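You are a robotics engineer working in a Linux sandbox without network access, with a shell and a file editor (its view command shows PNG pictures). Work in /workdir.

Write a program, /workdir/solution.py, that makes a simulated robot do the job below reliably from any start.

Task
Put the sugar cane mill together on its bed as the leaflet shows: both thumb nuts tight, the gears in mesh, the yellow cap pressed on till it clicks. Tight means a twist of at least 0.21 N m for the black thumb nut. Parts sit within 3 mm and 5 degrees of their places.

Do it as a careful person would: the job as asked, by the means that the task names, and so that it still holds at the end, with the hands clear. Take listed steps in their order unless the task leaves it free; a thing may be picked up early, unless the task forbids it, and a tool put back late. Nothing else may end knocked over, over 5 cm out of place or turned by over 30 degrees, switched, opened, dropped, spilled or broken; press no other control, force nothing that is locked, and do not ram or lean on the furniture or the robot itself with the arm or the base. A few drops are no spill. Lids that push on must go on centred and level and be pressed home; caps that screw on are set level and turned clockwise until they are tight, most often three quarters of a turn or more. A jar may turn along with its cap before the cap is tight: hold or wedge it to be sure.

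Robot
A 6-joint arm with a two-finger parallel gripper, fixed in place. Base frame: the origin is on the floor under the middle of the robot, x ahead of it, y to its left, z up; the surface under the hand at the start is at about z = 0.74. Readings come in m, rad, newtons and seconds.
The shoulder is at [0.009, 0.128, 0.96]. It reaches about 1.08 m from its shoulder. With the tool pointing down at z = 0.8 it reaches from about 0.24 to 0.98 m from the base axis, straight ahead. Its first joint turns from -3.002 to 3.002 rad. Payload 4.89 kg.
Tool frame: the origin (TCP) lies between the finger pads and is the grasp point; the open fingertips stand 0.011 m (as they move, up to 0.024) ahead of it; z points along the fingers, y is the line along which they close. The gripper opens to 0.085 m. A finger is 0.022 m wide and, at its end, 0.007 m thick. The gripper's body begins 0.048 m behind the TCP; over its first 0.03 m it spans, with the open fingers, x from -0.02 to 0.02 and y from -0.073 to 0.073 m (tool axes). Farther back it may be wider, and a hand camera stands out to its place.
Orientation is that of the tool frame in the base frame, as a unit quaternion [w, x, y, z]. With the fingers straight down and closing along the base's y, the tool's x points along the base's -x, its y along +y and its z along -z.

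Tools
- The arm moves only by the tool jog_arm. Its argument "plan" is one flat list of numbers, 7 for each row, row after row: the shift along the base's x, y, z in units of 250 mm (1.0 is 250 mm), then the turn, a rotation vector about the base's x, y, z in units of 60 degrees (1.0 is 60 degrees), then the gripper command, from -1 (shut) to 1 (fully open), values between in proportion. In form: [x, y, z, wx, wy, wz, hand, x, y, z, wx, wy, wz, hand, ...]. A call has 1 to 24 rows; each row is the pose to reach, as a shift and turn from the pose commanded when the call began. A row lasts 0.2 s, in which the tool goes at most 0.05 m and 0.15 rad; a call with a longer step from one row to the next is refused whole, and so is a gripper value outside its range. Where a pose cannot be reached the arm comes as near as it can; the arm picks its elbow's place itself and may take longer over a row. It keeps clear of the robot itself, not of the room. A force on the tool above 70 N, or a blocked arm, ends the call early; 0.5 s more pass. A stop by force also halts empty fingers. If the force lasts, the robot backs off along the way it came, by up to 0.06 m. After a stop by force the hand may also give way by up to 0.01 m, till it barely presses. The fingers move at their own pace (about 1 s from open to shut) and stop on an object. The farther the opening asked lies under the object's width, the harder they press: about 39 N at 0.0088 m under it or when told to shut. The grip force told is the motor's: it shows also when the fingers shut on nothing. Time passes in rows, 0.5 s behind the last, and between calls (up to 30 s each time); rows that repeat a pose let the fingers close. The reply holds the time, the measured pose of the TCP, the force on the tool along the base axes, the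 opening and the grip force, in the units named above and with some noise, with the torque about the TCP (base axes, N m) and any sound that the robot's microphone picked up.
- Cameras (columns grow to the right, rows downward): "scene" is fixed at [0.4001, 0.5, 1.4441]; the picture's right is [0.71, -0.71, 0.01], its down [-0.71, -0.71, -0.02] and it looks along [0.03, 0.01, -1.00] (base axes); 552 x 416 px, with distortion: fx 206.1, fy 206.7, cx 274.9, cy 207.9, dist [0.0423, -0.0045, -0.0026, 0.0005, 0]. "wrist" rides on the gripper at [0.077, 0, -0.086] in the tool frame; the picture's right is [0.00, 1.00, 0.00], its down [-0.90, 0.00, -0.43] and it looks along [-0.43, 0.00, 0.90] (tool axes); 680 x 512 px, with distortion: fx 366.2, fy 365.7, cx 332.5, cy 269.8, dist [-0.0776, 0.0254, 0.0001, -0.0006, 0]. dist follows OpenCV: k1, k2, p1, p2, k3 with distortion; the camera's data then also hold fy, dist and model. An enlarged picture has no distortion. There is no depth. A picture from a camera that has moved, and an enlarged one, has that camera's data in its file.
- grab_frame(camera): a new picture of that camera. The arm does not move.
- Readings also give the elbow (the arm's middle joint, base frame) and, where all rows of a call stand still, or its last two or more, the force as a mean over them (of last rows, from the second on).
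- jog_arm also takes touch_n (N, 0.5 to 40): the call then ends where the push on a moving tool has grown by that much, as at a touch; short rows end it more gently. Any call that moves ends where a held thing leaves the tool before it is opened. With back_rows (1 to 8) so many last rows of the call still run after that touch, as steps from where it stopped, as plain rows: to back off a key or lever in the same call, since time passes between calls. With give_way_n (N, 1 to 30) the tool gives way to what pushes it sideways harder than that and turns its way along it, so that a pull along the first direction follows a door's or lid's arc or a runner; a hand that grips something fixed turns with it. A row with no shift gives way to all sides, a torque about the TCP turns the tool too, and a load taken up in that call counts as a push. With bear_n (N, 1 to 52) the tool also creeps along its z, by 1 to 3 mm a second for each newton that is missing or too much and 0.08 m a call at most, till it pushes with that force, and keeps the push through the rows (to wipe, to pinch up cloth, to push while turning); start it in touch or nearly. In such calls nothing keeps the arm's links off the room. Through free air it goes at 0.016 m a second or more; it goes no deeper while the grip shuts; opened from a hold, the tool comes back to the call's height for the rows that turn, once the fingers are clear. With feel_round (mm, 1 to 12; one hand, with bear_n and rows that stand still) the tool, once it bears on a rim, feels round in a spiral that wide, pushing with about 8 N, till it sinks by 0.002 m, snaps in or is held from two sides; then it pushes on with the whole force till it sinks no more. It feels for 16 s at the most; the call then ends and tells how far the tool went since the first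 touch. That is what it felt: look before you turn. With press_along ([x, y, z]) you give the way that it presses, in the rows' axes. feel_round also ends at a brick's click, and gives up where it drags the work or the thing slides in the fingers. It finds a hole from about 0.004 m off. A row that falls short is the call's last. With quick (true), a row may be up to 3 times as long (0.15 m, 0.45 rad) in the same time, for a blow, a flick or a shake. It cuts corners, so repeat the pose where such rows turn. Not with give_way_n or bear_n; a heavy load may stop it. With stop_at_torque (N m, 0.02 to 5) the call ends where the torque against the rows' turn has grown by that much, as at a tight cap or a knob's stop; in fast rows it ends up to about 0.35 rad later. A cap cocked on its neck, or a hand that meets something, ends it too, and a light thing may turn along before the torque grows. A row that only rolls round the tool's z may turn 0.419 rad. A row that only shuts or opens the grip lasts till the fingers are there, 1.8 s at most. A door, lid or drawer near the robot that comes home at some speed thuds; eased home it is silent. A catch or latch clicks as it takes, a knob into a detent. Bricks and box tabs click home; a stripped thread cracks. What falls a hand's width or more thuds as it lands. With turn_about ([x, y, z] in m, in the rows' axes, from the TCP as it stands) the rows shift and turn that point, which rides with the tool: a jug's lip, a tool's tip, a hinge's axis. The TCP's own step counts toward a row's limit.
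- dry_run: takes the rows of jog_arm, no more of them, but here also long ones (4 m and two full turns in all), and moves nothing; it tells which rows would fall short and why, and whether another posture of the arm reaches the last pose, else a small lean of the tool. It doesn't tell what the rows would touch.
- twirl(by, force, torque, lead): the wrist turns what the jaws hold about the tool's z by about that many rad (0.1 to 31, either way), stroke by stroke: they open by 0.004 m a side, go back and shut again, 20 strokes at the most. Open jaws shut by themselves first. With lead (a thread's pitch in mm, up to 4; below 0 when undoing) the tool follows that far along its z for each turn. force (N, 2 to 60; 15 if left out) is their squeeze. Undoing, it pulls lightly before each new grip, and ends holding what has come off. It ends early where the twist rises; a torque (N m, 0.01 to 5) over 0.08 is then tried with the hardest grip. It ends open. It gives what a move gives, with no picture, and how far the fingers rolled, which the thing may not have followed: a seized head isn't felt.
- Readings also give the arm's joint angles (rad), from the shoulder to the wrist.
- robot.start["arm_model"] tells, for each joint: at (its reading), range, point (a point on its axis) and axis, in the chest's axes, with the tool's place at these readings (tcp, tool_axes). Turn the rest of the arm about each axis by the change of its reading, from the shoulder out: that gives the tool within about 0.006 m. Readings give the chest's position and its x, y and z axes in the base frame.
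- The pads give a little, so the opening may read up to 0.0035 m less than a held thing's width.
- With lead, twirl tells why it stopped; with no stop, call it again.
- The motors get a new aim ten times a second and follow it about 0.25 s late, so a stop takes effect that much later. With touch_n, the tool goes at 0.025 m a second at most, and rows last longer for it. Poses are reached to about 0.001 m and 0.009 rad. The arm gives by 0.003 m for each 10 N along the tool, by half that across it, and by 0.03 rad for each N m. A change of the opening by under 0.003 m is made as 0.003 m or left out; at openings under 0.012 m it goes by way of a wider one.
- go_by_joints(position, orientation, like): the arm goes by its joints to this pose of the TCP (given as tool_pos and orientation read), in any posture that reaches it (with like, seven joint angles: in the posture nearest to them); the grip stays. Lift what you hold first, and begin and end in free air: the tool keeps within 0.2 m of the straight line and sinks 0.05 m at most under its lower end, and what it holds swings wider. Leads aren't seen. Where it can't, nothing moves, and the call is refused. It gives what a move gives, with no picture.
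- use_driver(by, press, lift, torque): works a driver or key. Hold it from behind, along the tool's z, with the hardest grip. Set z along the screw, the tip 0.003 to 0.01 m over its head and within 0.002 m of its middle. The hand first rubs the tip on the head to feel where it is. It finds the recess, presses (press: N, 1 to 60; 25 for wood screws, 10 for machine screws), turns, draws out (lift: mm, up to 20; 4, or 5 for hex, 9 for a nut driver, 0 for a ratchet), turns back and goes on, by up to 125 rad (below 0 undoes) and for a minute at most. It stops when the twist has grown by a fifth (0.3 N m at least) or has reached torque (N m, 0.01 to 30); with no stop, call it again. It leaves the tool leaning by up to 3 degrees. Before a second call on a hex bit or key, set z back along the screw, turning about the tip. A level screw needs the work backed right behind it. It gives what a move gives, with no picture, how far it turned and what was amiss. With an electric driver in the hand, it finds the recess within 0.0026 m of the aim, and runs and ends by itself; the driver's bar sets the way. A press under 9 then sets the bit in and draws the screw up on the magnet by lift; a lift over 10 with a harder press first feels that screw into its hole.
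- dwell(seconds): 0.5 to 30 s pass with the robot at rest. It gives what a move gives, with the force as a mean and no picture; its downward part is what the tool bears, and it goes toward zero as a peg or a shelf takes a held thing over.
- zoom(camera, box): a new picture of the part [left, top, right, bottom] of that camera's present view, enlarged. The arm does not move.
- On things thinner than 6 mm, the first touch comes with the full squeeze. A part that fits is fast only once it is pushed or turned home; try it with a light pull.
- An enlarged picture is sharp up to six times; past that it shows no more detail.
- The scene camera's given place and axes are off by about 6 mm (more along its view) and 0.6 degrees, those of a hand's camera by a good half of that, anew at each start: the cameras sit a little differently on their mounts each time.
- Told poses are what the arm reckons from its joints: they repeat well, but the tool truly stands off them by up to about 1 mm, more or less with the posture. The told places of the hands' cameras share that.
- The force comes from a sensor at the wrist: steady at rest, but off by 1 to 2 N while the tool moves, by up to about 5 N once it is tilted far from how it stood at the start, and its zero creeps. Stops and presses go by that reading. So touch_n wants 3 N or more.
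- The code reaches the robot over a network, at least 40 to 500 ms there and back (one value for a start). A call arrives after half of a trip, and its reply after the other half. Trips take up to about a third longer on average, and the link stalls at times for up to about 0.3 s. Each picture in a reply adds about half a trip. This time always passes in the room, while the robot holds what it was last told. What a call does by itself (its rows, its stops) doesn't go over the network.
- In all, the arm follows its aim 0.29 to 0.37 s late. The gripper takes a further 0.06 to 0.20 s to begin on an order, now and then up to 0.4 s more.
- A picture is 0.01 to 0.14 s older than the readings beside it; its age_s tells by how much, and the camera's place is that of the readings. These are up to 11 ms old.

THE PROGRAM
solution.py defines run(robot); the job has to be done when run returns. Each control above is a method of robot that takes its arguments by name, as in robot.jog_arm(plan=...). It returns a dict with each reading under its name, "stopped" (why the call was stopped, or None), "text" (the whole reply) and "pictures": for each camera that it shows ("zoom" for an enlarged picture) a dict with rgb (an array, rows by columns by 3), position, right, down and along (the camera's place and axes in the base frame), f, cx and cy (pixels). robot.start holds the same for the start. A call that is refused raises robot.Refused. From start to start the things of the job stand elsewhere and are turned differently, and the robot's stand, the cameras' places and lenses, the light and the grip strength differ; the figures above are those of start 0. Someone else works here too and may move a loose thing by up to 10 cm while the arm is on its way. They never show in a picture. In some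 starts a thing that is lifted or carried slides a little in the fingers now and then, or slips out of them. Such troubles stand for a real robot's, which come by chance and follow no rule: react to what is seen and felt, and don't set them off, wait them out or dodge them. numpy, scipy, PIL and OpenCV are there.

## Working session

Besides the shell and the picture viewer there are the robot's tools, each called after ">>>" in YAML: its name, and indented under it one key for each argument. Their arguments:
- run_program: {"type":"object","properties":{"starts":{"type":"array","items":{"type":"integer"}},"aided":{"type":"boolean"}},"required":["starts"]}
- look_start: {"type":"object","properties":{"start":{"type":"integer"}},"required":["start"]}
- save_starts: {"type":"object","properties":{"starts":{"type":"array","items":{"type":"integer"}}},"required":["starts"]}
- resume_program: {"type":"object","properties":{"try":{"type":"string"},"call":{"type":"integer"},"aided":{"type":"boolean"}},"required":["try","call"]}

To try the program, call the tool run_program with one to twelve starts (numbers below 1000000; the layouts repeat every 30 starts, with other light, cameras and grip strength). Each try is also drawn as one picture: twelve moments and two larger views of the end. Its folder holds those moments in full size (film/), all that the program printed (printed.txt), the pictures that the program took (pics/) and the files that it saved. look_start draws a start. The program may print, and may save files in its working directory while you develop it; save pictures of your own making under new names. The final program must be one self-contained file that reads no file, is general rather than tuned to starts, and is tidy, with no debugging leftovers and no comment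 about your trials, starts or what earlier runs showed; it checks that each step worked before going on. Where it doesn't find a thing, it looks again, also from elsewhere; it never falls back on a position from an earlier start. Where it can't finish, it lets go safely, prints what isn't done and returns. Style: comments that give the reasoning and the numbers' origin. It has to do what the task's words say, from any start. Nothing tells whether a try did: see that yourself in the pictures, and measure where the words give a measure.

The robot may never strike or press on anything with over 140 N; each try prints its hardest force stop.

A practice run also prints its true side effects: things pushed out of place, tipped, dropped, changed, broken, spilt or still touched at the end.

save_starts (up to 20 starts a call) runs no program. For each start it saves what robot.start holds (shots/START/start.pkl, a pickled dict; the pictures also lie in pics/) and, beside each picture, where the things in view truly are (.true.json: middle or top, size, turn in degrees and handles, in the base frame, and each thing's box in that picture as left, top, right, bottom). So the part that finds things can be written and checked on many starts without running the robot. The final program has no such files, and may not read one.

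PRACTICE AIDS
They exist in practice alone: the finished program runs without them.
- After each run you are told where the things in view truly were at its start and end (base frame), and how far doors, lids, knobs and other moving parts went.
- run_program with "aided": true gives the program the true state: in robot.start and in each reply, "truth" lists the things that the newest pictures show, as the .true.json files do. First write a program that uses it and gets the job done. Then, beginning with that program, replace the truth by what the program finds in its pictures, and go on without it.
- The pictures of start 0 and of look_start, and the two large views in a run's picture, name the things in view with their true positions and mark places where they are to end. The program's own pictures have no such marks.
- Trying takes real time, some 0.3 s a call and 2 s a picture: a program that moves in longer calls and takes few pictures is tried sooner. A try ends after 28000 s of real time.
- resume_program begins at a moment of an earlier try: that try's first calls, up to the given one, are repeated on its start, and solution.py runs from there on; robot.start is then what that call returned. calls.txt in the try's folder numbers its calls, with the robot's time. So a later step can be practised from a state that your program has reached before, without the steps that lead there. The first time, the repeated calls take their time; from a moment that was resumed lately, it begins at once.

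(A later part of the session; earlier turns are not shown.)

```bash
cd /workdir && cat src/30_vision* src/40_arm* 
```

```text
# ---------------------------------------------------------------------------- pictures

class View:
    """One undistorted picture and the pose of the camera that took it."""

    def __init__(self, picture, mount_error=np.eye(4), opening=None):
        axes = np.array([picture["right"], picture["down"], picture["along"]]).T
        self.told = frame(Rotation.from_matrix(axes).as_matrix(), picture["position"])
        self.pose = self.told @ mount_error
        self.tool = self.told @ inverse(MOUNT)
        self.focal = picture["f"]
        self.centre = np.array([picture["cx"], picture["cy"]])
        self.rgb = np.asarray(picture["rgb"])
        self.size = np.array(self.rgb.shape[1::-1])
        self.hand = [] if opening is None else [Thing(hand_shape(round(opening, 4), False), self.tool)]
        self._cache = {}

    def cached(self, key, make):
        if key not in self._cache:
            self._cache[key] = make()
        return self._cache[key]

    def project(self, seen):
        """Pixels of points given in the camera's axes."""
        return seen[..., :2] / np.maximum(seen[..., 2:], 1e-3) * self.focal + self.centre

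    def pixels(self, points):
        return self.project(carry(inverse(self.pose), points))

    def inside(self, pixels):
        return ((pixels > 2) & (pixels < self.size - 3)).all(-1)

    def on_plane(self, pixels, height):
        """Where the rays through these pixels meet the level plane at this height."""
        flat = (np.asarray(pixels, float) - self.centre) / self.focal
        rays = np.concatenate([flat, np.ones_like(flat[..., :1])], -1) @ self.pose[:3, :3].T
        return self.pose[:3, 3] + rays * (height - self.pose[2, 3]) / np.minimum(rays[..., 2:], -1e-3)

    def pixel_size(self, point):
        return np.linalg.norm(point - self.pose[:3, 3]) / self.focal

    def shows(self, point):
        """Whether a point is in the picture and not behind the fingers."""
        return bool(self.inside(self.pixels(point))) and not any(
            hand.hides(point[None], self.pose[:3, 3], 0)[0] for hand in self.hand)

    def outlines(self, thing):
        """The top height and the outline in pixels of each of a thing's solids."""
        def make():
            found = []
            for cloud in thing.shape.clouds:
                points = carry(thing.pose, cloud)
                seen = carry(inverse(self.pose), points)
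                pixels = self.project(seen[seen[:, 2] > 0.02])
                if len(pixels) > 2:
                    found.append((points[:, 2].max(), cv2.convexHull(np.round(pixels).astype(np.int32))))
            return found
        return self.cached((thing.shape, thing.pose.tobytes()), make)

    def heights(self, things, colour, within):
        """For each pixel, how high the tallest known solid in it stands: what is lower may be hidden.

        Things of this colour count as 2 m high, and so does all beyond the thing `within`, if one is given.
        """
        heights = np.full(self.rgb.shape[:2], 0 if within is None else 2, np.float32)
        solids = [(2.0 if thing.kind and colour in thing.kind.colours else top, corners)
                  for thing in [*self.hand, *things, within] if thing for top, corners in self.outlines(thing)]
        for top, corners in sorted(solids, key=first):
            cv2.fillConvexPoly(heights, corners, float(top))
        return cv2.dilate(heights, np.ones((5, 5)))

    def paint(self, colour, white):
        """Where the picture shows one of the parts' colours; `white` is the table's colour.

        The limits lie between the parts' measured spreads of log colour ratio and of lightness.
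        """
        def make():
            rgb = cv2.blur(self.rgb.astype(np.float32), (3, 3)) / white + 0.02
            red, blue = np.log(rgb[..., 0] / rgb[..., 1]), np.log(rgb[..., 2] / rgb[..., 1])
            light = rgb.mean(2)
            plain = light[(np.abs(red) < 0.06) & (np.abs(blue) < 0.1) & (light > 0.6)]
            light = light / (np.median(plain) if plain.size > 0.1 * light.size else 1.0)
            grey = (np.abs(red) < 0.22) & (blue > -0.3)
            return {"green": red < -0.25, "red": red > 0.42,
                    "wood": (red > 0.08) & (red < 0.35) & (blue > -0.65) & (blue < -0.16) & (light > 0.38),
                    "yellow": (red > -0.15) & (red < 0.4) & (blue < np.where(light > 0.9, -0.22, -0.55)),
                    "dark": grey & (light < 0.56), "shade": grey & (light < 0.68)}
        return self.cached("paint", make)[colour]

    @cached_property
    def tones(self):
        """Logarithmic colour, so that an edge counts the same in shade as in light."""
        return cv2.GaussianBlur(np.log(self.rgb + np.float32(25)), (0, 0), 0.8)

    def edge_field(self, blur):
        """Twice the edge normal's angle as (cos, sin), shrunk where the edge is no more than grain."""
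        def make():
            gx, gy = (cv2.Sobel(self.tones, -1, *order) / 8 for order in ((1, 0), (0, 1)))
            xx, yy, xy = (cv2.GaussianBlur(p.sum(2), (0, 0), blur) for p in (gx * gx, gy * gy, gx * gy))
            return np.dstack([xx - yy, 2 * xy]) / (xx + yy + 3 * np.median(xx + yy))[..., None]
        return self.cached(blur, make)

    def edges(self, shape, pose, blockers=(), spacing=5):
        """A shape's edge samples that this picture can show, about `spacing` pixels apart."""
        eye = self.pose[:3, 3]
        edges = shape.edges(carry(inverse(pose), eye), spacing * self.pixel_size(carry(pose, shape.middle)))
        points = carry(pose, edges[:, :3])
        free = self.inside(self.pixels(points))
        for other in [*self.hand, *blockers]:
            free &= ~other.hides(points, eye, 0.3 * MM)
        return edges[free]

    def trace(self, edges, pose, offsets=np.zeros(3)):
        """Pixels and picture normals of edge samples at a pose in the camera's axes."""
        points = carry(pose, edges[:, :3]) + offsets
        pixels = self.project(points)
        along = self.project(points + 1e-5 * edges[:, 3:] @ pose[:3, :3].T) - pixels
        return pixels, along[..., ::-1] * (1, -1) / (np.linalg.norm(along, axis=-1, keepdims=True) + 1e-12)

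    def agreement(self, edges, pose, offsets=np.zeros((1, 3)), blur=1.0):
        """For each offset of a pose, how well the picture's edges follow a shape's: 0 is chance, 1 is all."""
        if len(edges) == 0:
            return np.zeros(len(offsets))
        pixels, normals = self.trace(edges, inverse(self.pose) @ pose, (offsets @ self.pose[:3, :3])[:, None])
        field = sample(self.edge_field(blur), pixels)
        nx, ny = normals[..., 0], normals[..., 1]
        return (field[..., 0] * (nx * nx - ny * ny) + field[..., 1] * 2 * nx * ny).mean(1)

    def crossings(self, pixels, normals, reach):
        """Places (pixels along each normal) and strengths of the edges that the normals cross."""
        steps = np.arange(-reach - 1, reach + 1.1, 0.5)
        line = pixels[:, None] + steps[:, None] * normals[:, None]
        beside = (normals[:, ::-1] * (1, -1))[:, None]
        profile = sum(sample(self.tones, line + k * beside, cv2.BORDER_REPLICATE) for k in (-1.5, 0, 1.5)) / 3
        slope = np.linalg.norm(profile[:, 2:] - profile[:, :-2], axis=2)
        before, here, after = slope[:, :-2], slope[:, 1:-1], slope[:, 2:]
        peak = (here > before) & (here >= after)
        fine = 0.25 * (before - after) / np.where(peak, before - 2 * here + after, -1)
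        return steps[2:-2] + fine * peak, here * peak


def sample(image, pixels, border=cv2.BORDER_CONSTANT):
    """An image's values at rows of pixels, in batches that OpenCV can take."""
    return np.concatenate([cv2.remap(image, pixels[k:k + 30000].astype(np.float32), None, cv2.INTER_LINEAR,
                                     borderMode=border) for k in range(0, len(pixels), 30000)])


def fit_edges(sightings, spread, widths):
    """Fit unknowns, all zero at first, so that model edges fall on picture edges.

    sightings: (view, edge samples, function from the unknowns to the pose in the camera's axes).
    spread: how far each unknown is likely to be from zero. widths: how far, in pixels, an edge
    is looked for in each round. Every nearby picture edge pulls by its strength and nearness,
    so that a wrong neighbour loses out as the width shrinks.
    """
    sightings = [s for s in sightings if len(s[1])]
    unknowns, prior = np.zeros(len(spread)), np.diag(np.asarray(spread, float) ** -2)
    for width in widths if sightings else ():
        slopes, places, strengths = [], [], []
        for view, edges, pose_of in sightings:
            pixels, normals = view.trace(edges, pose_of(unknowns))
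            moved = [view.project(carry(pose_of(unknowns + nudge), edges[:, :3]))
                     for nudge in 1e-5 * np.eye(len(spread))]
            slopes.append(((np.array(moved) - pixels) * normals).sum(2).T / 1e-5)
            place, strength = view.crossings(pixels, normals, int(2.5 * width) + 2)
            places.append(place)
            strengths.append(strength * view.inside(pixels)[:, None])
        slopes, places, strengths = np.vstack(slopes), np.vstack(places), np.vstack(strengths)
        step = np.zeros(len(spread))
        for _ in range(8):
            miss = (places - (slopes @ step)[:, None]) / width
            pull = np.minimum(strengths, 0.3) ** 2 * np.exp(-0.5 * miss ** 2)
            # Steps in tone under 3 % a pixel are mostly grain or shading.
            pull /= pull.sum(1, keepdims=True) + 0.03 ** 2
            # Neighbouring samples err alike, so only about one in four is worth counting.
            scale = 0.25 / width ** 2
            step = np.linalg.solve(scale * (slopes.T * pull.sum(1)) @ slopes + prior,
                                   scale * slopes.T @ (pull * places).sum(1) - prior @ unknowns)
        unknowns = unknowns + step
    return unknowns


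# ---------------------------------------------------------------------------- the arm

ROW_SHIFT, ROW_TURN, MOST_ROWS = 0.048, 0.14, 24     # just inside what jog_arm allows
NEAREST = 0.46                                       # a tool nearer to the first joint folds the arm far back
JOINTS = [0, 1, 3, 4, 5, 6]                          # the third of the seven readings is a dummy


class Arm:
    """Moves, grips and pictures, with the latest readings."""

    def __init__(self, robot):
        self.robot = robot
        self.model = {key: np.array(value) for key, value in robot.start["arm_model"].items()}
        self.chest = frame(np.array(robot.start["chest axes"]).T, robot.start["chest position"])
        self.foot = carry(self.chest, self.model["point"][0])
        self.mount_error = np.eye(4)
        self.heard = ""
        # The told places of the TCP and of the camera differ by a steady fraction of a millimetre.
        # The camera's has more digits, so the readings are brought into line with it.
        self.bias = np.zeros(3)
        self.read(robot.start)
        self.grip = 2 * min(self.opening / FULL_OPENING, 1.0) - 1
        self.frame_size = np.array(robot.start["pictures"]["wrist"]["rgb"].shape[1::-1])
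        self.lens = robot.start["pictures"]["wrist"]

    def read(self, reply):
        w, x, y, z = reply["orientation"]
        self.pose = frame(Rotation.from_quat([x, y, z, w]).as_matrix(), reply["tool_pos"] + self.bias)
        self.joints = np.array(reply["joint angles"])[JOINTS]
        self.opening = reply["gripper_width"]
        self.force = np.array(reply.get("mean force", reply["force"]))
        self.squeeze = reply["gripper_force"]
        self.heard += str(reply.get("heard") or "")
        return reply

    def forward(self, joints):
        """The tool's pose at these joint angles, and each joint's axis and a point on it."""
        pose, axes, points = self.chest, [], []
        for k, angle in zip(JOINTS, joints):
            point, axis = self.model["point"][k], self.model["axis"][k]
            axes.append(pose[:3, :3] @ axis)
            points.append(carry(pose, point))
            pose = pose @ shift(*point) @ turn(*axis * (angle - self.model["at"][k])) @ shift(*-point)
        return pose @ frame(self.model["tool_axes"].T, self.model["tcp"]), np.array(axes), np.array(points)

    def solve(self, target):
        """Joint angles for a pose in the start's elbow-up posture, or None if it is awkward to reach."""
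        joints = self.model["at"][JOINTS].astype(float)
        home = self.forward(joints)[0]
        joints[0] += wrap(heading(target[:3, 3] - self.foot) - heading(home[:3, 3] - self.foot))
        joints[5] += wrap(joints[0] - self.model["at"][0] - heading(target[:3, 1]) + heading(home[:3, 1]))
        for _ in range(25):
            pose, axes, points = self.forward(joints)
            error = np.r_[target[:3, 3] - pose[:3, 3], turn_between(pose, target)]
            if np.abs(error).max() < 1e-4:
                break
            slopes = np.c_[np.cross(axes, pose[:3, 3] - points), axes].T
            step = np.linalg.solve(slopes.T @ slopes + 1e-5 * np.eye(6), slopes.T @ error)
            joints += step / max(1.0, np.abs(step).max() / 0.5)
        else:
            return None
        joints[5] = wrap(joints[5])
        # Keep off the stretched elbow, the wrist's singular line and the roll's stops, and do not
        # fold the upper arm back to where the robot's own camera mast stands.
        easy = joints[1] > -0.25 and 0.3 < joints[2] < 2.6 and 0.4 < joints[4] < 2.74 and abs(joints[5]) < 2.85
        return joints if easy else None

    def jog(self, steps, **options):
        """Run rows, each a shift and a rotation vector from where the tool is aimed now."""
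        rows = np.c_[np.array(steps) / np.repeat([0.25, 60 * DEG], 3), np.full(len(steps), self.grip)]
        return self.read(self.robot.jog_arm(plan=rows.ravel().tolist(), **options))

    def outwards(self, pose):
        """The level vector from the arm's first joint to a pose."""
        return (pose[:3, 3] - self.foot) * (1, 1, 0)

    def way_to(self, start, end, joints, speed=0.2):
        """Poses 0.2 s apart on the way to `end`: straight, but not across the arm's own foot."""
        final = self.solve(end)
        # Roll the way round that the wrist's stops allow.
        roll = None if final is None else (final[5] - joints[5]) - (final[0] - joints[0])
        least = min(NEAREST, *(np.linalg.norm(self.outwards(pose)) for pose in (start, end)))

        def at(share):
            pose = between(start, end, share, roll)
            out = self.outwards(pose)
            return shift(*out * max(0.0, least / np.linalg.norm(out) - 1)) @ pose

        rough = [at(share) for share in np.linspace(0, 1, 11)]
        rows = max(max(apart(a, b) / min(0.2 * speed, ROW_SHIFT), np.linalg.norm(turn_between(a, b)) / ROW_TURN)
                   for a, b in zip(rough, rough[1:]))
        # Eased rows peak at 1.5 times their mean length.
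        share = np.linspace(0, 1, int(1.5 * 10 * rows) + 2)
        return [at(s) for s in share ** 2 * (3 - 2 * share)]

    def follow(self, poses, **options):
        """Run through poses, the first of which is where the tool is; the reason for an early end, if any."""
        for k in range(0, len(poses) - 1, MOST_ROWS):
            base = poses[k]
            reply = self.jog([np.r_[pose[:3, 3] - base[:3, 3], turn_between(base, pose)]
                              for pose in poses[k + 1:k + 1 + MOST_ROWS]], **options)
            if reply["stopped"] or "out of reach" in reply["text"]:
                return reply["stopped"] or "out of reach"
        return None

    def move(self, *targets, speed=0.2):
        """Go straight from pose to pose through free air."""
        poses, joints = [self.pose], self.joints
        for target in targets:
            poses += self.way_to(poses[-1], target, joints, speed)[1:]
            joints = joints if (solved := self.solve(target)) is None else solved
        ended = self.follow(poses + poses[-1:])
        if ended:
            raise Setback(f"a move ended early: {ended}")

    def feel(self, way, step=1 * MM, force=3.0):
        """Go by the vector `way` in short rows until something is touched; whether it was."""
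        count = int(np.ceil(np.linalg.norm(way) / step))
        ended = self.follow([shift(*way * k / count) @ self.pose for k in range(count + 1)], touch_n=force)
        if ended and "force on the tool changed" not in ended:
            raise Setback(f"a move ended early: {ended}")
        return bool(ended)

    def weigh(self):
        """The steady force on the tool."""
        self.read(self.robot.dwell(seconds=0.5))
        return self.force

    def set_opening(self, opening):
        self.grip = float(np.clip(2 * opening / FULL_OPENING - 1, -1, 1))
        self.jog(np.zeros((2, 6)))

    def picture(self, point=None, span=None):
        """An enlarged hand camera picture `span` wide round a point, or the whole view."""
        box = np.r_[0, 0, self.frame_size]
        if point is not None:
            seen = carry(inverse(self.pose @ MOUNT @ self.mount_error), point)
            middle = seen[:2] / seen[2] * self.lens["f"] + (self.lens["cx"], self.lens["cy"])
            half = self.frame_size / 2 * np.clip(span / seen[2] * self.lens["f"] / self.frame_size[0], 1 / 6, 1)
            middle = np.clip(middle, half, self.frame_size - half)
            box = np.r_[middle - half, middle + half]
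        reply = self.robot.zoom(camera="wrist", box=[int(round(edge)) for edge in box])
        view = View(reply["pictures"]["zoom"], self.mount_error, self.opening)
        self.bias = self.bias + 0.3 * (view.tool[:3, 3] - self.pose[:3, 3])
        self.pose = view.tool
        return view
```

```bash
cd /workdir && cat src/50_find* src/60_scene* 
```

```text
# ---------------------------------------------------------------------------- finding things

def offsets_within(reach, step):
    """Level offsets on a square grid."""
    side = spaced(-reach, reach, step)
    return np.array([(x, y, 0) for x in side for y in side])


def in_the_way(view, point, reach, things):
    """The things that come within `reach` of the line of sight to a point."""
    line = point + spaced(0, 1, 0.04)[:, None] * (view.pose[:3, 3] - point)
    return [thing for thing in things if thing.distance(line).min() < reach + 0.01]


def search(views, shape, poses, offsets=np.zeros((1, 3)), things=(), blur=1.5):
    """The best agreement among some poses, each tried at all the offsets, and its pose."""
    blockers = [in_the_way(view, carry(poses[0], shape.middle), shape.size, things) for view in views]
    best = (-1.0, poses[0])
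    for pose in poses:
        edges = [view.edges(shape, pose, others, spacing=6) for view, others in zip(views, blockers)]
        scores = sum(len(e) * view.agreement(e, pose, offsets, blur) for view, e in zip(views, edges))
        # A handful of samples can agree by chance, so eight that agree with nothing are added.
        scores = scores / (sum(map(len, edges)) + 8)
        if scores.max() > best[0]:
            best = (scores.max(), shift(*offsets[scores.argmax()]) @ pose)
    return best


def fit(views, shape, pose, spread, pivot, things=(), widths=(3, 2, 1.2, 0.8)):
    """Refine a pose; `spread` tells how free it is along and about the axes of `pivot`."""
    def moved(six):
        return pivot @ twist(six) @ inverse(pivot) @ pose
    middle = carry(pose, shape.middle)
    sightings = [(view, view.edges(shape, pose, in_the_way(view, middle, shape.size, things), spacing=3),
                  lambda six, back=inverse(view.pose): back @ moved(six)) for view in views]
    return moved(fit_edges(sightings, spread, widths))


def settle(views, kind, pose, things, reach, yaws=(0.0,)):
    """The agreement and pose of a part that rests within `reach` of a pose, turned by one of `yaws`."""
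    core, middle = carry(pose, kind.core), carry(pose, kind.shape.middle)
    views = [view for view in views if view.inside(view.pixels(np.array([core, middle]))).any()]
    if not views:
        return 0.0, pose
    step = max(1.5 * min(view.pixel_size(core) for view in views), reach / 12)
    poses = [about(core, yaw * UP) @ pose for yaw in yaws]
    pose = search(views, kind.shape, poses, offsets_within(reach, step), things)[1]
    # What stands flat is level and at its support's height. What lies on its side may be propped
    # up, and how it has rolled about its own axis hardly shows.
    if lean(pose[:3, 2]) < 8 * DEG:
        spread = [3 * MM, 3 * MM, 0.2 * MM, 0.002, 0.002, 0.08 if kind.period else 1e-4]
    else:
        spread = [3 * MM, 3 * MM, 3 * MM, 0.08, 0.08, 1e-4]
    pose = fit(views, kind.shape, pose, spread, pose @ shift(*kind.shape.middle), things)
    return search(views, kind.shape, [pose], things=things, blur=1.0)[0], pose


class Paint:
    """What some views show of one colour, leaving out the pixels that known things account for."""

    def __init__(self, views, colour, white, things, within):
        # Heights are kept as depths under 2 m, so that the zeros beyond a picture's edge hide everything.
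        self.layers = [(view, np.dstack([cv2.GaussianBlur(view.paint(colour, white).astype(np.float32), (0, 0), 1.5),
                                         2 - view.heights(things, colour, within)])) for view in views]

    def share(self, places, marks):
        """For marks set off from each place, the share of their sightings that shows the colour."""
        sums = np.zeros((len(places), 2))
        for view, layer in self.layers:
            near = np.flatnonzero(view.inside(view.pixels(places + marks.mean(0))))
            if len(near):
                points = places[near, None] + marks
                seen = sample(layer, view.pixels(points))
                free = points[..., 2] > 2 - seen[..., 1]
                sums[near] += np.c_[(seen[..., 0] * free).mean(1), free.mean(1)]
        return sums[:, 0] / (sums[:, 1] + 0.25)


def candidates(paint, kind, rest, region):
    """Places, best first, where a part at one tilt shows its colour: poses to start from and turns to try."""
    long = kind in (PLATE, RACK) or lean(rest[:3, 2]) > 8 * DEG
    marks = carry(rest, kind.marks)
    spread = np.linalg.norm(marks[:, :2], axis=1).max()
    probe = [(x, y, marks[:, 2].mean()) for x, y, _ in offsets_within(min(spread, 15 * MM), 7 * MM)]
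    places = region[paint.share(region, np.array(probe)) > 0.1]
    if len(places) == 0:
        return
    if long:
        step = min(15 * DEG, 6 * MM / spread)
        yaws, tries = np.arange(0, 2 * np.pi, step), spaced(-step, step, min(step / 3, 3 * MM / kind.radius))
    else:
        places = (places[:, None] + offsets_within(1 * MM, 2 * MM)).reshape(-1, 3)
        yaws, tries = [0.0], np.arange(0, kind.period + 1e-6, min(15 * DEG, 3 * MM / kind.radius))
    shares = np.array([paint.share(places, carry(turn(z=yaw), marks)) for yaw in yaws])
    if len(kind.bare) and not long:
        shares -= 0.5 * paint.share(places, carry(rest, kind.bare))
    # Colour hardly tells one end of a long thing from the other.
    flips = (0, np.pi) if long else (0,)
    best = shares.max(0)
    for _ in range(30):
        k = best.argmax()
        if best[k] < 0.4:
            return
        yield [shift(*places[k]) @ turn(z=yaws[shares[:, k].argmax()] + flip) @ rest for flip in flips], tries
        best[np.linalg.norm(places - places[k], axis=1) < np.clip(spread, 10 * MM, 25 * MM)] = 0


def green_patches(view, height):
    """Poses of the green areas that are as broad as the bed, the largest first."""
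    step = 4 * MM
    xs = spaced(-1.2, 1.2, step)
    grid = np.stack([*np.meshgrid(xs, xs), np.full((len(xs), len(xs)), height)], -1)
    pixels = view.pixels(grid)
    red, green, blue = np.moveaxis(sample(view.rgb, pixels).astype(float), 2, 0)
    # The bed's paint is far greener than the wall's, even under glare.
    mask = (green > 1.17 * red + 2) & (green > 1.08 * blue + 2) & (np.linalg.norm(grid[..., :2], axis=2) < 1.1)
    mask = cv2.morphologyEx(mask.astype(np.uint8), cv2.MORPH_CLOSE, np.ones((5, 5)))
    mask = cv2.morphologyEx(mask, cv2.MORPH_OPEN, cv2.getStructuringElement(cv2.MORPH_ELLIPSE, (19, 19)))
    count, labels = cv2.connectedComponents(mask)
    patches = []
    for label in range(1, count):
        points = grid[labels == label]
        area = len(points) * step ** 2
        if 0.015 < area < 0.08:
            long_side = np.linalg.eigh(np.cov(points[:, :2].T))[1][:, 1]
            patches.append((abs(np.log(area / 0.035)), shift(*points.mean(0)) @ turn(z=heading(long_side))))
    return [pose for _, pose in sorted(patches, key=first)]


def calibrate(views, finger_view, bed):
    """The camera's error on its mount and the bed's pose, from views all round the bed's holes.

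    Turning about the vertical cannot show the camera's height on the tool; the fingers do.
    """
    side = spaced(-9 * MM, 9 * MM, 0.6 * MM)
    offsets = np.array(list(itertools.product(side, side, side[::3]))) @ finger_view.pose[:3, :3].T
    score, seen_tool = -1.0, finger_view.tool
    for offsets, blur in ((offsets, 2.5), (offsets / 6, 1.0)):
        scores = finger_view.agreement(FINGER_EDGES[::3], seen_tool, offsets, blur)
        score, seen_tool = scores.max(), shift(*offsets[scores.argmax()]) @ seen_tool
    found = [search([view], BED, [bed @ turn(z=yaw * DEG) for yaw in (-1, 0, 1)], offsets_within(0.02, 1 * MM))
             for view in views]
    if score < 0.3 or sum(score > 0.45 for score, _ in found) < 3:
        raise Setback("the bed's holes or the fingers were not seen well enough")

    def bed_of(unknowns):
        return bed @ shift(*unknowns[6:9]) @ turn(z=unknowns[9])

    # Each sighting: a view, edges, where they seem to be, and where they are by the unknowns.
    sightings = [(view, view.edges(BED_HOLES, pose, spacing=4), pose, bed_of)
                 for view, (score, pose) in zip(views, found) if score > 0.45]
    sightings.append((finger_view, FINGER_EDGES, seen_tool, lambda _: finger_view.tool))
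    spread = np.array([3 * MM] * 3 + [0.006] * 3 + [0.01, 0.01, 0.01, 0.03])

    def misses(unknowns):
        pixels = [view.project(carry(inverse(view.told @ twist(unknowns)) @ pose_of(unknowns), edges[::20, :3]))
                  - view.pixels(carry(seen, edges[::20, :3])) for view, edges, seen, pose_of in sightings]
        return np.r_[np.vstack(pixels).ravel() / 3, unknowns / spread]

    rough = least_squares(misses, np.zeros(10), x_scale=spread).x
    unknowns = rough + fit_edges(
        [(view, edges, lambda more, told=view.told, pose_of=pose_of:
          inverse(told @ twist(rough + more)) @ pose_of(rough + more)) for view, edges, _, pose_of in sightings],
        spread, (4, 3, 2, 1.5, 1, 0.7))
    return twist(unknowns), bed_of(unknowns)


# ---------------------------------------------------------------------------- the work place

# Edge agreement: true parts reach 0.5 to 0.9 (fine teeth from afar 0.45), bare table stays under 0.35.
SURE, LIKELY, CHANCE = 0.62, 0.42, 0.35
PLAIN = (RACK, PLATE, GEAR)       # nothing else has their colour and size


class Scene:
    """What is known to stand on the table."""

    def __init__(self, bed):
        self.bed = Thing(BED, bed)
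        self.level = bed[2, 3] - FLOOR_HEIGHT
        self.table = Thing(Shape(plain_boxes=[np.r_[TABLE_XS, TABLE_YS, -0.02, -0.01] / MM]), raised(bed, -FLOOR_HEIGHT))
        self.leaflet = None
        self.loose, self.fitted = [], []
        self.doubtful = []          # found, but not yet seen from near by
        self.mistaken = []          # found, but not there when seen from near by
        self.white = np.ones(3, np.float32)

    def things(self, but=None):
        every = [self.bed, self.leaflet, *self.fitted, *self.loose]
        return [thing for thing in every if thing is not None and thing is not but]

    def grid(self, step, xs=TABLE_XS, ys=TABLE_YS, inset=0.012):
        """Places in a rectangle of the bed's axes but not under the leaflet, at height zero."""
        xs, ys = (spaced(low + inset, high - inset, step) for low, high in (xs, ys))
        places = carry(self.bed.pose, np.stack(np.meshgrid(xs, ys, -FLOOR_HEIGHT), -1).reshape(-1, 3))
        if self.leaflet:
            x, y, _ = carry(inverse(self.leaflet.pose), places).T
            places = places[(np.abs(x) > 0.215) | (y < 0)]
        return places * (1, 1, 0)

    def supports(self, fallen):
        """Heights and places where parts may rest: the table, and after a fall the bed and its plate too."""
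        found = [(self.level, self.grid(4 * MM))]
        if fallen:
            found.append((self.bed.pose[2, 3], self.grid(4 * MM, (-0.13, 0.13), (-0.08, 0.045))))
            found += [(part.skin[:, 2].max(), self.grid(4 * MM, (-0.12, 0.12), (-0.022, 0.022), 0))
                      for part in self.fitted if part.kind is PLATE]
        return found

    def missing(self, kind):
        return kind.count - sum(part.kind is kind for part in self.loose + self.fitted)

    def forget(self, part):
        self.loose.remove(part)
        if part in self.doubtful:
            self.doubtful.remove(part)
            self.mistaken.append(part)

    def find_backdrop(self, views):
        """Take the table's colour, and find the leaflet that stands behind the bed."""
        places = (self.grid(0.01) + self.level * UP)[:, None]
        colours = np.vstack([sample(view.rgb, view.pixels(places))[view.inside(view.pixels(places))] for view in views])
        # Bare table is most of what is seen and lighter than nearly all the rest.
        self.white = np.median(colours[colours.sum(1) > np.percentile(colours.sum(1), 40)], axis=0).astype(np.float32)
        poses = [self.bed.pose @ shift(0, 0.2, -FLOOR_HEIGHT) @ turn(z=yaw) @ turn(x=LEAFLET_SLOPE)
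                 for yaw in np.arange(-15, 16, 1.5) * DEG]
        score, pose = search(views, LEAFLET, poses, offsets_within(0.13, 4 * MM), [self.bed], blur=2.5)
        if score > 0.3:
            pose = fit(views, LEAFLET, pose, [4 * MM, 4 * MM, 1e-4, 1e-4, 1e-4, 0.03], shift(*pose[:3, 3]), [self.bed])
            self.leaflet = Thing(LEAFLET, pose)

    def find_parts(self, views, fallen=False):
        """Add the missing parts that these views show, the plainest sightings first."""
        found = {}
        for threshold, kind in itertools.product((SURE, LIKELY, CHANCE), KINDS):
            # Each part that is added explains more of the pictures, so the search for the rest is renewed.
            key = kind, len(self.loose)
            if key not in found:
                found[key] = self.sightings(views, kind, fallen)
            self.accept(found[key], CHANCE if kind in PLAIN else threshold, fallen)

    def sightings(self, views, kind, fallen):
        """Agreements and poses at which a missing part of this kind may be."""
        found, things = [], self.things()
        if not self.missing(kind):
            return found
        # The floor and the walls share the parts' colours. A pillar's top may be seen against them all the same.
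        paint = Paint(views, kind.colours[0], self.white, things, None if kind is PILLAR else self.table)
        for (level, region), tilt in itertools.product(self.supports(fallen), kind.tilts + kind.upsets * fallen):
            # Unless parts have fallen, a sure sighting needs no second explanation.
            sure = [part for score, part in found if score > SURE and not fallen]
            if len(sure) >= self.missing(kind):
                break
            # A first guess from colour alone may be 6 mm out.
            guesses = ((poses, yaws) for poses, yaws in candidates(paint, kind, kind.resting(tilt, level), region)
                       if not all(self.clash(kind.at(pose), things + sure, 6 * MM) for pose in poses))
            for poses, yaws in itertools.islice(guesses, kind.count + 4):
                score, pose = max((settle(views, kind, pose, things, 6 * MM, yaws) for pose in poses), key=first)
                part = kind.at(pose)
                DEBUG(kind.name, np.linalg.norm(tilt), score, pose)
                if abs(part.skin[:, 2].min() - level) < 4 * MM:
                    found.append((score - 0.03 * tilt.any(), part))
                    sure += [part] * bool(score > SURE and not fallen)
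        return found

    def accept(self, sightings, threshold, fallen):
        for score, part in sorted(sightings, key=first, reverse=True):
            kind = part.kind
            refuted = any(other.kind is kind and apart(other.pose, part.pose) < 6 * MM for other in self.mistaken)
            if score > threshold and self.missing(kind) and not refuted and not self.clash(part, self.things()):
                part.score = score
                self.loose.append(part)
                if score < 0.7 and kind not in PLAIN or fallen:
                    self.doubtful.append(part)

    def confirm(self, part, views, reach=4 * MM):
        """Refine a loose part's pose; whether it is there."""
        score, pose = settle(views, part.kind, part.pose, self.things(part), reach)
        DEBUG("confirm " + part.kind.name, 0, score, inverse(part.pose) @ pose)
        there = score > (LIKELY if upright(part.pose) else CHANCE)
        if there:
            part.pose = pose
        return there

    def in_full_view(self, part, view):
        """Whether most of a part's edges are in a picture, with nothing known in front of them."""
        eye = view.pose[:3, 3]
        every = part.shape.edges(carry(inverse(part.pose), eye), 5 * view.pixel_size(part.middle))
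        blockers = in_the_way(view, part.middle, part.shape.size, self.things(part))
        return len(view.edges(part.shape, part.pose, blockers)) > 0.75 * len(every)

    @staticmethod
    def clash(part, things, depth=3 * MM):
        """Whether a supposed part would reach into a thing by more than the pictures can be wrong."""
        centres = carry(part.pose, [cloud.mean(0) for cloud in part.shape.clouds])
        return any(min(thing.distance(part.skin).min(), part.distance(thing.skin).min()) < -depth
                   or thing.distance(centres).min() < 3 * MM - depth for thing in things
                   if np.linalg.norm(thing.middle - part.middle) < thing.shape.size + part.shape.size)


def DEBUG(*a):
    pass
```

```bash
cd /workdir && cat src/70_plan* 
```

```text
# ---------------------------------------------------------------------------- room to move

TIGHT = 1.5 * MM      # the least room that the pictures and the arm are good for
ROOMY = 6 * MM        # more room than this earns a grasp no further credit
STEEPEST = 66 * DEG   # a flatter hand would bring the wrist down to the table
NO_ROOM = -1.0


class Room:
    """Measures how near the hand, or what it holds, comes to the table and the things on it."""

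    def __init__(self, arm, things, level):
        self.arm, self.things, self.level = arm, things, level
        self.points = np.vstack([thing.skin for thing in things])

    def gap(self, shape, pose, most=ROOMY):
        """The distance from a shape to the nearest thing, or `most` if that is less."""
        corners = carry(pose, shape.corners)
        near = self.points[((self.points > corners.min(0) - most) & (self.points < corners.max(0) + most)).all(1)]
        near = carry(inverse(pose), near)
        near = near[((near > shape.corners.min(0) - most) & (near < shape.corners.max(0) + most)).all(1)]
        return min(most, shape.distance(near).min()) if len(near) else most

    def along(self, shape, poses):
        """The least gap over some poses; the search ends at the first that overlaps."""
        least = ROOMY
        for pose in poses:
            least = min(least, self.gap(shape, pose))
            if least < 0:
                break
        return least

    def overhead(self, shape, pose):
        """The least gap as a shape rises straight up from a pose."""
        return self.along(shape, (raised(pose, z * MM) for z in (4, 9, 16, 25, 37, 52, 70, 92, 120)))

    def above_table(self, shape, pose):
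        return carry(pose, shape.corners)[:, 2].min() - self.level

    def reaches(self, pose):
        """Whether the arm can take this pose with its wrist housings (6 cm in radius) clear."""
        joints = self.arm.solve(pose)
        if joints is None:
            return False
        housings = self.arm.forward(joints)[2][3:5]
        return housings[:, 2].min() > self.level + 0.08 and all(
            thing.distance(housings).min() > 0.075 for thing in self.things)

    def for_hand(self, tool, opening, back):
        """The least gap as the hand comes in along its fingers from `back` away, and as it rises."""
        hand, hover = hand_shape(round(opening, 4)), tool @ shift(z=-back)
        heights = carry(tool, hand.corners)[:, 2] - self.level
        # Only the fingers' ends may come near the table.
        if heights.min() < 1 * MM or heights[hand.corners[:, 2] < -0.025].min() < 8 * MM:
            return NO_ROOM
        gap = self.gap(hand, tool)
        if gap < 0 or not (self.reaches(tool) and self.reaches(raised(hover, 0.03))):
            return NO_ROOM
        gap = min(gap, self.overhead(hand, tool))
        if lean(tool[:3, 2]) > 3 * DEG and gap > 0:
            way_in = (tool @ shift(z=-depth) for depth in spaced(0, back, 0.015)[1:])
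            gap = min(gap, self.along(hand, way_in), self.overhead(hand, hover))
        return gap

    def higher(self, pose):
        """A pose 12 mm up, and drawn in if the arm would not reach it otherwise; or None."""
        inwards = -self.arm.outwards(pose) / np.linalg.norm(self.arm.outwards(pose))
        poses = (shift(*inwards * length * MM) @ raised(pose, 12 * MM) for length in (0, 3, 6, 9))
        return next((pose for pose in poses if self.arm.solve(pose) is not None), None)

    def route(self, end, load, margin):
        """Up, across and down to `end`, no higher than `load` (shapes at poses in the tool) needs; or None."""
        def crowded(pose, margin):
            return any(min(self.gap(shape, pose @ held, margin), self.above_table(shape, pose @ held)) < margin
                       for shape, held in load)

        climbs = [[self.arm.pose], [end]]
        while max(map(len, climbs)) < 32:
            way = self.arm.way_to(climbs[0][-1], climbs[1][-1], self.arm.joints, speed=0.1)
            blocked = next((k for k, pose in enumerate(way) if crowded(pose, margin)), None)
            if blocked is None:
                blocked = next((k for k in range(1, len(way) - 1, 3) if not self.reaches(way[k])), None)
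            if blocked is None:
                # Of a climb's plumb stretch only the ends matter.
                up, down = ([pose for pose, above in zip(climb, climb[1:]) if (above - pose)[:2, 3].any()] + climb[-1:]
                            for climb in climbs)
                return [pose for pose in up + down[::-1] if pose is not self.arm.pose and pose is not end] + [end]
            # Raise the end that is nearer to the obstacle, or the lower one if it is midway.
            share = blocked / (len(way) - 1)
            for k in sorted((0, 1), key=lambda k: abs(k - share) + 5 * climbs[k][-1][2, 3] * (0.15 < share < 0.85)):
                pose = self.higher(climbs[k][-1])
                if pose is not None and not ((pose - climbs[k][0])[:2, 3].any() and crowded(pose, TIGHT)):
                    climbs[k].append(pose)
                    break
            else:
                break
        return None


class Grasp:
    """A pinch whose fingertips reach `depth` past a point of the part, and `aside` of it (millimetres)."""

    def __init__(self, kind, point, width, yaw, pitch=0.0, depth=0, aside=0, cost=0.0, lifts=True):
        self.kind, self.width, self.cost, self.lifts = kind, width * MM, cost, lifts
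        self.tip = fingertip(self.width)
        self.rest = np.eye(4)       # how the part is to be put down
        self.tool = shift(*np.multiply(point, MM)) @ hand_down(yaw, pitch) @ shift(aside * MM, 0, depth * MM - self.tip)

    @cached_property
    def skin(self):
        """The part's skin in the tool's axes."""
        return carry(inverse(self.tool), self.kind.shape.skin)

    @cached_property
    def back(self):
        """How far the hand has to draw back for its tips to be 15 mm clear of the part."""
        x, y, z = self.skin.T
        return self.tip - z[(np.abs(x) < 0.015) & (np.abs(y) < self.width / 2 + 0.015)].min() + 0.015

    def fouls(self):
        """Whether the opened hand would meet the part itself."""
        hand = hand_shape(round(self.width + 7 * MM, 4))
        return any(hand.distance(self.skin + (0, 0, z)).min() < 2 * MM for z in (0, 0.01, 0.025))


def fitting_grasps(kind):
    """Grasps from straight above, with the fingertips just clear of what the part is fitted on."""
    if kind is PLATE:
        return [Grasp(kind, (x, 0, 1.8), 44, yaw, cost=abs(x) / 6) for x in (0, -12, 12) for yaw in (0, np.pi)]
    if kind is CRANK:
        return [Grasp(kind, (x, 0, 3), 16, yaw, cost=(x - 27) / 6) for x in (27, 38) for yaw in (0, np.pi)]
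    if kind in (KING, SIDE):
        return [Grasp(kind, (0, 0, 89), 8.4, k * np.pi / 2) for k in range(4)]
    # A pillar is held high, so that its stud stays below the knuckles.
    low = {STRAINER: 13.5, BUSH: 13.5, PILLAR: 53, NUT: 3, GEAR: 12, CAP: 2}[kind]
    return [Grasp(kind, (0, 0, low), kind.holds[0][3], k * 15 * DEG) for k in range(24)]


def handling_grasps(part, rest):
    """All grasps, the cheapest first, that can take a part as it lies and put it down in the pose `rest`.

    Turning a part over takes a hand that leans one way to pick it up and the other way to put it down.
    """
    kind, options = part.kind, []
    for x, low, high, width in kind.holds:
        yaws = (0, np.pi) if kind is PLATE or width == 16 else np.arange(24) * 15 * DEG
        for z, yaw, pitch in itertools.product({np.clip(kind.shape.middle[2] / MM, low, high), high}, yaws,
                                               np.arange(-180, 180, 10) * DEG):
            axes = hand_down(yaw, pitch)
            rests = [rest] if upright(rest) else [rest @ turn(z=roll - yaw) for roll in (0, np.pi)]
            poses = [part.pose, min(rests, key=lambda pose: (pose @ axes)[2, 2])]
            leans = np.arccos(np.clip([-(pose @ axes)[2, 2] for pose in poses], -1, 1))
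            closing = (part.pose @ axes)[:3, 1]
            if leans.max() < STEEPEST and abs(closing[2]) < np.sin(32 * DEG):
                # Weight that hangs beside the line between the pads twists the part round in them.
                lever = (part.middle - carry(part.pose, np.array([x, 0, z]) * MM)) * (1, 1, 0) / MM
                beside = np.linalg.norm(np.cross(lever, closing))
                cost = ((leans / (35 * DEG)) ** 2).sum() + 6 * abs(closing[2]) + beside / 10 + abs(lever @ closing) / 20
                options.append((cost, (x, low, high, width), z, yaw, pitch, poses, beside < 26))
    for cost, (x, low, high, width), z, yaw, pitch, poses, lifts in sorted(options, key=first):
        # A leaning finger gets a low part only with its lower corner, so that corner may be put nearer the middle.
        aside = 6 * np.sign((part.pose @ hand_down(yaw, pitch))[2, 0]) if pitch else 0
        for depth, aside in itertools.product((16, 12, 9, 7, 5, 3, 1, -1, -3), sorted({0, aside}, key=abs)):
            grasp = Grasp(kind, (x, 0, z), width, yaw, pitch, depth, aside, cost, lifts)
            tips = carry(grasp.tool, [(a, b, grasp.tip) for a in (-0.011, 0.011)
                                      for b in (-grasp.width / 2 - 0.013, grasp.width / 2 + 0.013)])
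            across, _, ahead = carry(inverse(grasp.tool), [(x * MM, 0, h * MM) for h in range(low, high + 1)]).T
            on_pad = ((np.abs(across) < 0.01) & (ahead < grasp.tip - 1 * MM) & (ahead > grasp.tip - 0.035)).sum()
            if on_pad >= min(0.45 * (high - low), 10) and all(
                    carry(pose, tips)[:, 2].min() > carry(pose, kind.shape.corners)[:, 2].min() + 2 * MM
                    for pose in poses) and not grasp.fouls():
                grasp.rest = poses[1]
                yield grasp
                break


def hooks():
    """Ways to set the shut fingers' lower corner behind the plate, to draw it in when it lies too far off to pinch."""
    for pitch, side in itertools.product(np.array([10, 20, 30, 40]) * DEG, (1, -1)):
        point = (0, side * (26 + 8 * np.tan(pitch)), 2.5)
        yield Grasp(PLATE, point, 0, side * np.pi / 2, -pitch, aside=-11, cost=pitch / (10 * DEG), lifts=False)


class Plan:
    """How to take a part: the grasp, the opening for it, a slide that frees the part, and where it goes."""

    def __init__(self, part, grasp, opening=None, slide=np.zeros(3), worth=0.0):
        self.part, self.grasp, self.slide, self.worth = part, grasp, slide, worth
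        self.opening, self.goal = opening or grasp.width + 7 * MM, None


class Planner:
    """Finds ways to take one loose part and to put it somewhere."""

    def __init__(self, arm, scene, part, least=TIGHT):
        self.arm, self.scene, self.part, self.least = arm, scene, part, least
        self.room = Room(arm, scene.things(part), scene.level)

    @cached_property
    def slides(self):
        """Level shifts, the best first, after which the part can rise: it may lie partly under the bed."""
        shape, pose = self.part.shape, self.part.pose
        if self.room.overhead(shape, pose) > 1 * MM:
            return [np.zeros(3)]
        least, found = min(self.room.gap(shape, pose), 1 * MM) - 0.6 * MM, []
        for angle in np.arange(24) * 15 * DEG:
            way, clear = np.array([np.cos(angle), np.sin(angle), 0]), []
            for length in np.arange(1, 36) * 5 * MM:
                moved = shift(*way * length) @ pose
                if len(clear) == 5 or self.room.gap(shape, moved) < least:
                    break
                if self.room.overhead(shape, moved) > 2 * MM:
                    clear.append(length)
            if clear:
                found.append((clear[0] - 0.02 * len(clear), way * clear[-1]))
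        return [slide for _, slide in sorted(found, key=first)]

    @cached_property
    def drags(self):
        """Level shifts, the best first, that bring a part in from beyond the reach of an upright hand."""
        out, found = self.arm.outwards(shift(*self.part.middle)), []
        for angle in heading(-out) + np.arange(-5, 6) * 12 * DEG if np.linalg.norm(out) > 0.85 else ():
            ways = spaced(0.01, 0.16, 0.01)[:, None] * (np.cos(angle), np.sin(angle), 0)
            clear = list(itertools.takewhile(
                lambda way: self.room.gap(self.part.shape, shift(*way) @ self.part.pose) == ROOMY, ways))
            if len(clear) > 3:
                found.append((np.linalg.norm(out + clear[-2]), clear[-2]))
        return [drag for _, drag in sorted(found, key=first)]

    def pick(self, grasp):
        """The plan to take the part with this grasp, or None."""
        tool = self.part.pose @ grasp.tool
        opening = grasp.width + 7 * MM
        gap = self.room.for_hand(tool, opening, grasp.back)
        if gap < self.least:
            return None
        if gap == ROOMY and self.room.for_hand(tool, opening + 5 * MM, grasp.back) == ROOMY:
            opening += 5 * MM
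        slides = self.slides if grasp.lifts else [slide for slide in self.slides if slide.any()] or self.drags
        for slide in slides:
            length = np.linalg.norm(slide)
            # A hook can only pull straight back.
            if grasp.width == 0 and np.cos(heading(slide) - heading(tool[:3, 0])) < np.cos(15 * DEG):
                continue
            way = [shift(*slide * share) @ tool for share in spaced(0, 1, 0.008 / max(length, 1e-9))[1:]]
            if length == 0 or min(self.room.along(hand_shape(round(opening, 4)), way),
                                  self.room.for_hand(way[-1], opening, grasp.back)) >= self.least:
                return Plan(self.part, grasp, opening, slide, gap / MM - grasp.cost - length / 0.1)
        return None

    def best(self, grasps, goal_for):
        """The best plan among grasps, given cheapest first, for which `goal_for` finds a pose to go to."""
        best = None
        for grasp in grasps if self.slides else ():
            if best and best.worth > ROOMY / MM - grasp.cost - 0.2 - np.linalg.norm(best.slide) / 0.1:
                break
            plan = self.pick(grasp)
            if plan and (best is None or plan.worth > best.worth):
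                plan.goal = goal_for(plan)
                best = best if plan.goal is None else plan
        return best

    def fitting(self, place):
        """The plan to carry the part straight to its place, or None."""
        if not upright(self.part.pose):
            return None
        grasps = fitting_grasps(self.part.kind)
        for grasp in grasps:
            grasp.cost += 0.3 * askew(self.part.pose @ grasp.tool)
        return self.best(sorted(grasps, key=lambda grasp: grasp.cost),
                         lambda plan: place.turned_for(self.room, plan.grasp))

    @cached_property
    def spots(self):
        """Some bare places on the table, near the part and within easy reach."""
        places = self.scene.grid(0.025, inset=0.09)
        reach = np.linalg.norm(places[:, :2] - self.arm.foot[:2], axis=1)
        places = places[(reach > 0.5) & (reach < 0.82)]
        free = cKDTree(self.room.points[:, :2]).query(places[:, :2])[0] - self.part.shape.size
        worth = np.minimum(free, 0.06) - 0.06 * np.linalg.norm(places[:, :2] - self.part.middle[:2], axis=1)
        spots = []
        for place in places[np.argsort(-worth)]:
            if len(spots) < 5 and all(np.linalg.norm(place - spot) > 0.08 for spot in spots):
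                spots.append(place)
        return spots

    def parking(self, grasp, tool):
        """A pose at a bare spot for the part, with the tool at `tool` in its axes; a lying one points at the robot."""
        shape = self.part.shape
        rest = shift(*-carry(grasp.rest, shape.middle) * (1, 1, 0)) @ grasp.rest
        rest = raised(rest, self.scene.level - carry(rest, shape.corners)[:, 2].min())
        for spot in self.spots:
            yaws = np.arange(12) * 30 * DEG if upright(rest) else heading(-spot) + np.array([0, 0.4, -0.4])
            poses = [shift(*spot) @ turn(z=yaw) @ rest for yaw in yaws]
            for pose in sorted(poses, key=lambda pose: askew(pose @ tool)):
                if self.room.gap(shape, pose, 0.022) == 0.022 and self.room.for_hand(
                        pose @ tool, grasp.width + 0.012, grasp.back) == ROOMY:
                    return pose
        return None

    def staging(self):
        """The plan to stand the part up at a bare spot; failing that, to make that possible."""
        def goal_for(plan):
            return self.parking(plan.grasp, plan.grasp.tool) if plan.grasp.lifts else shift(*plan.slide) @ part.pose

        part = self.part
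        tilts = (0,) if upright(part.pose) or part.kind in (PLATE, CRANK) else (0, np.pi / 2)
        choices = [handling_grasps(part, part.kind.resting((0, tilt, 0), self.scene.level)) for tilt in tilts]
        plans = (self.best(grasps, goal_for) for grasps in choices + [hooks()] * (part.kind is PLATE))
        return next(filter(None, plans), None)


def askew(tool):
    """How far a tool is turned from the arm's easiest posture, with the camera looking outwards."""
    return abs(wrap(heading(tool[:3, 1]) - np.pi / 2 - heading(tool[:3, 3])))


class Place:
    """Where one part belongs, and how far its step has come."""

    def __init__(self, bed, kind, seat, yaw, mouth):
        self.kind, self.mouth = kind, mouth * MM
        self.pose = bed @ shift(*np.multiply(seat, MM)) @ turn(z=yaw * DEG)
        self.tried = self.done = False
        self.fastened = kind not in (NUT, CAP)

    def room_at(self, room, tool, grasp):
        """The gap that the hand has here. Its tips are meant to end just above the seat, so that is not counted."""
        return room.for_hand(raised(tool, 4.5 * MM), grasp.width + 6 * MM, self.mouth + 0.015)

    def turned_for(self, room, grasp):
        """Of the part's equal poses here, the one that leaves the hand most room, or None."""
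        poses = [self.pose @ turn(z=yaw) for yaw in np.arange(0, 6.28, self.kind.period or 15 * DEG)]
        best, worth = None, TIGHT / MM - 1
        for cost, pose in sorted(((0.3 * askew(pose @ grasp.tool), pose) for pose in poses), key=first):
            if worth > ROOMY / MM - cost - 0.5:
                break
            gap = self.room_at(room, pose @ grasp.tool, grasp)
            if gap > TIGHT and gap / MM - cost > worth:
                best, worth = pose, gap / MM - cost
        return best
```

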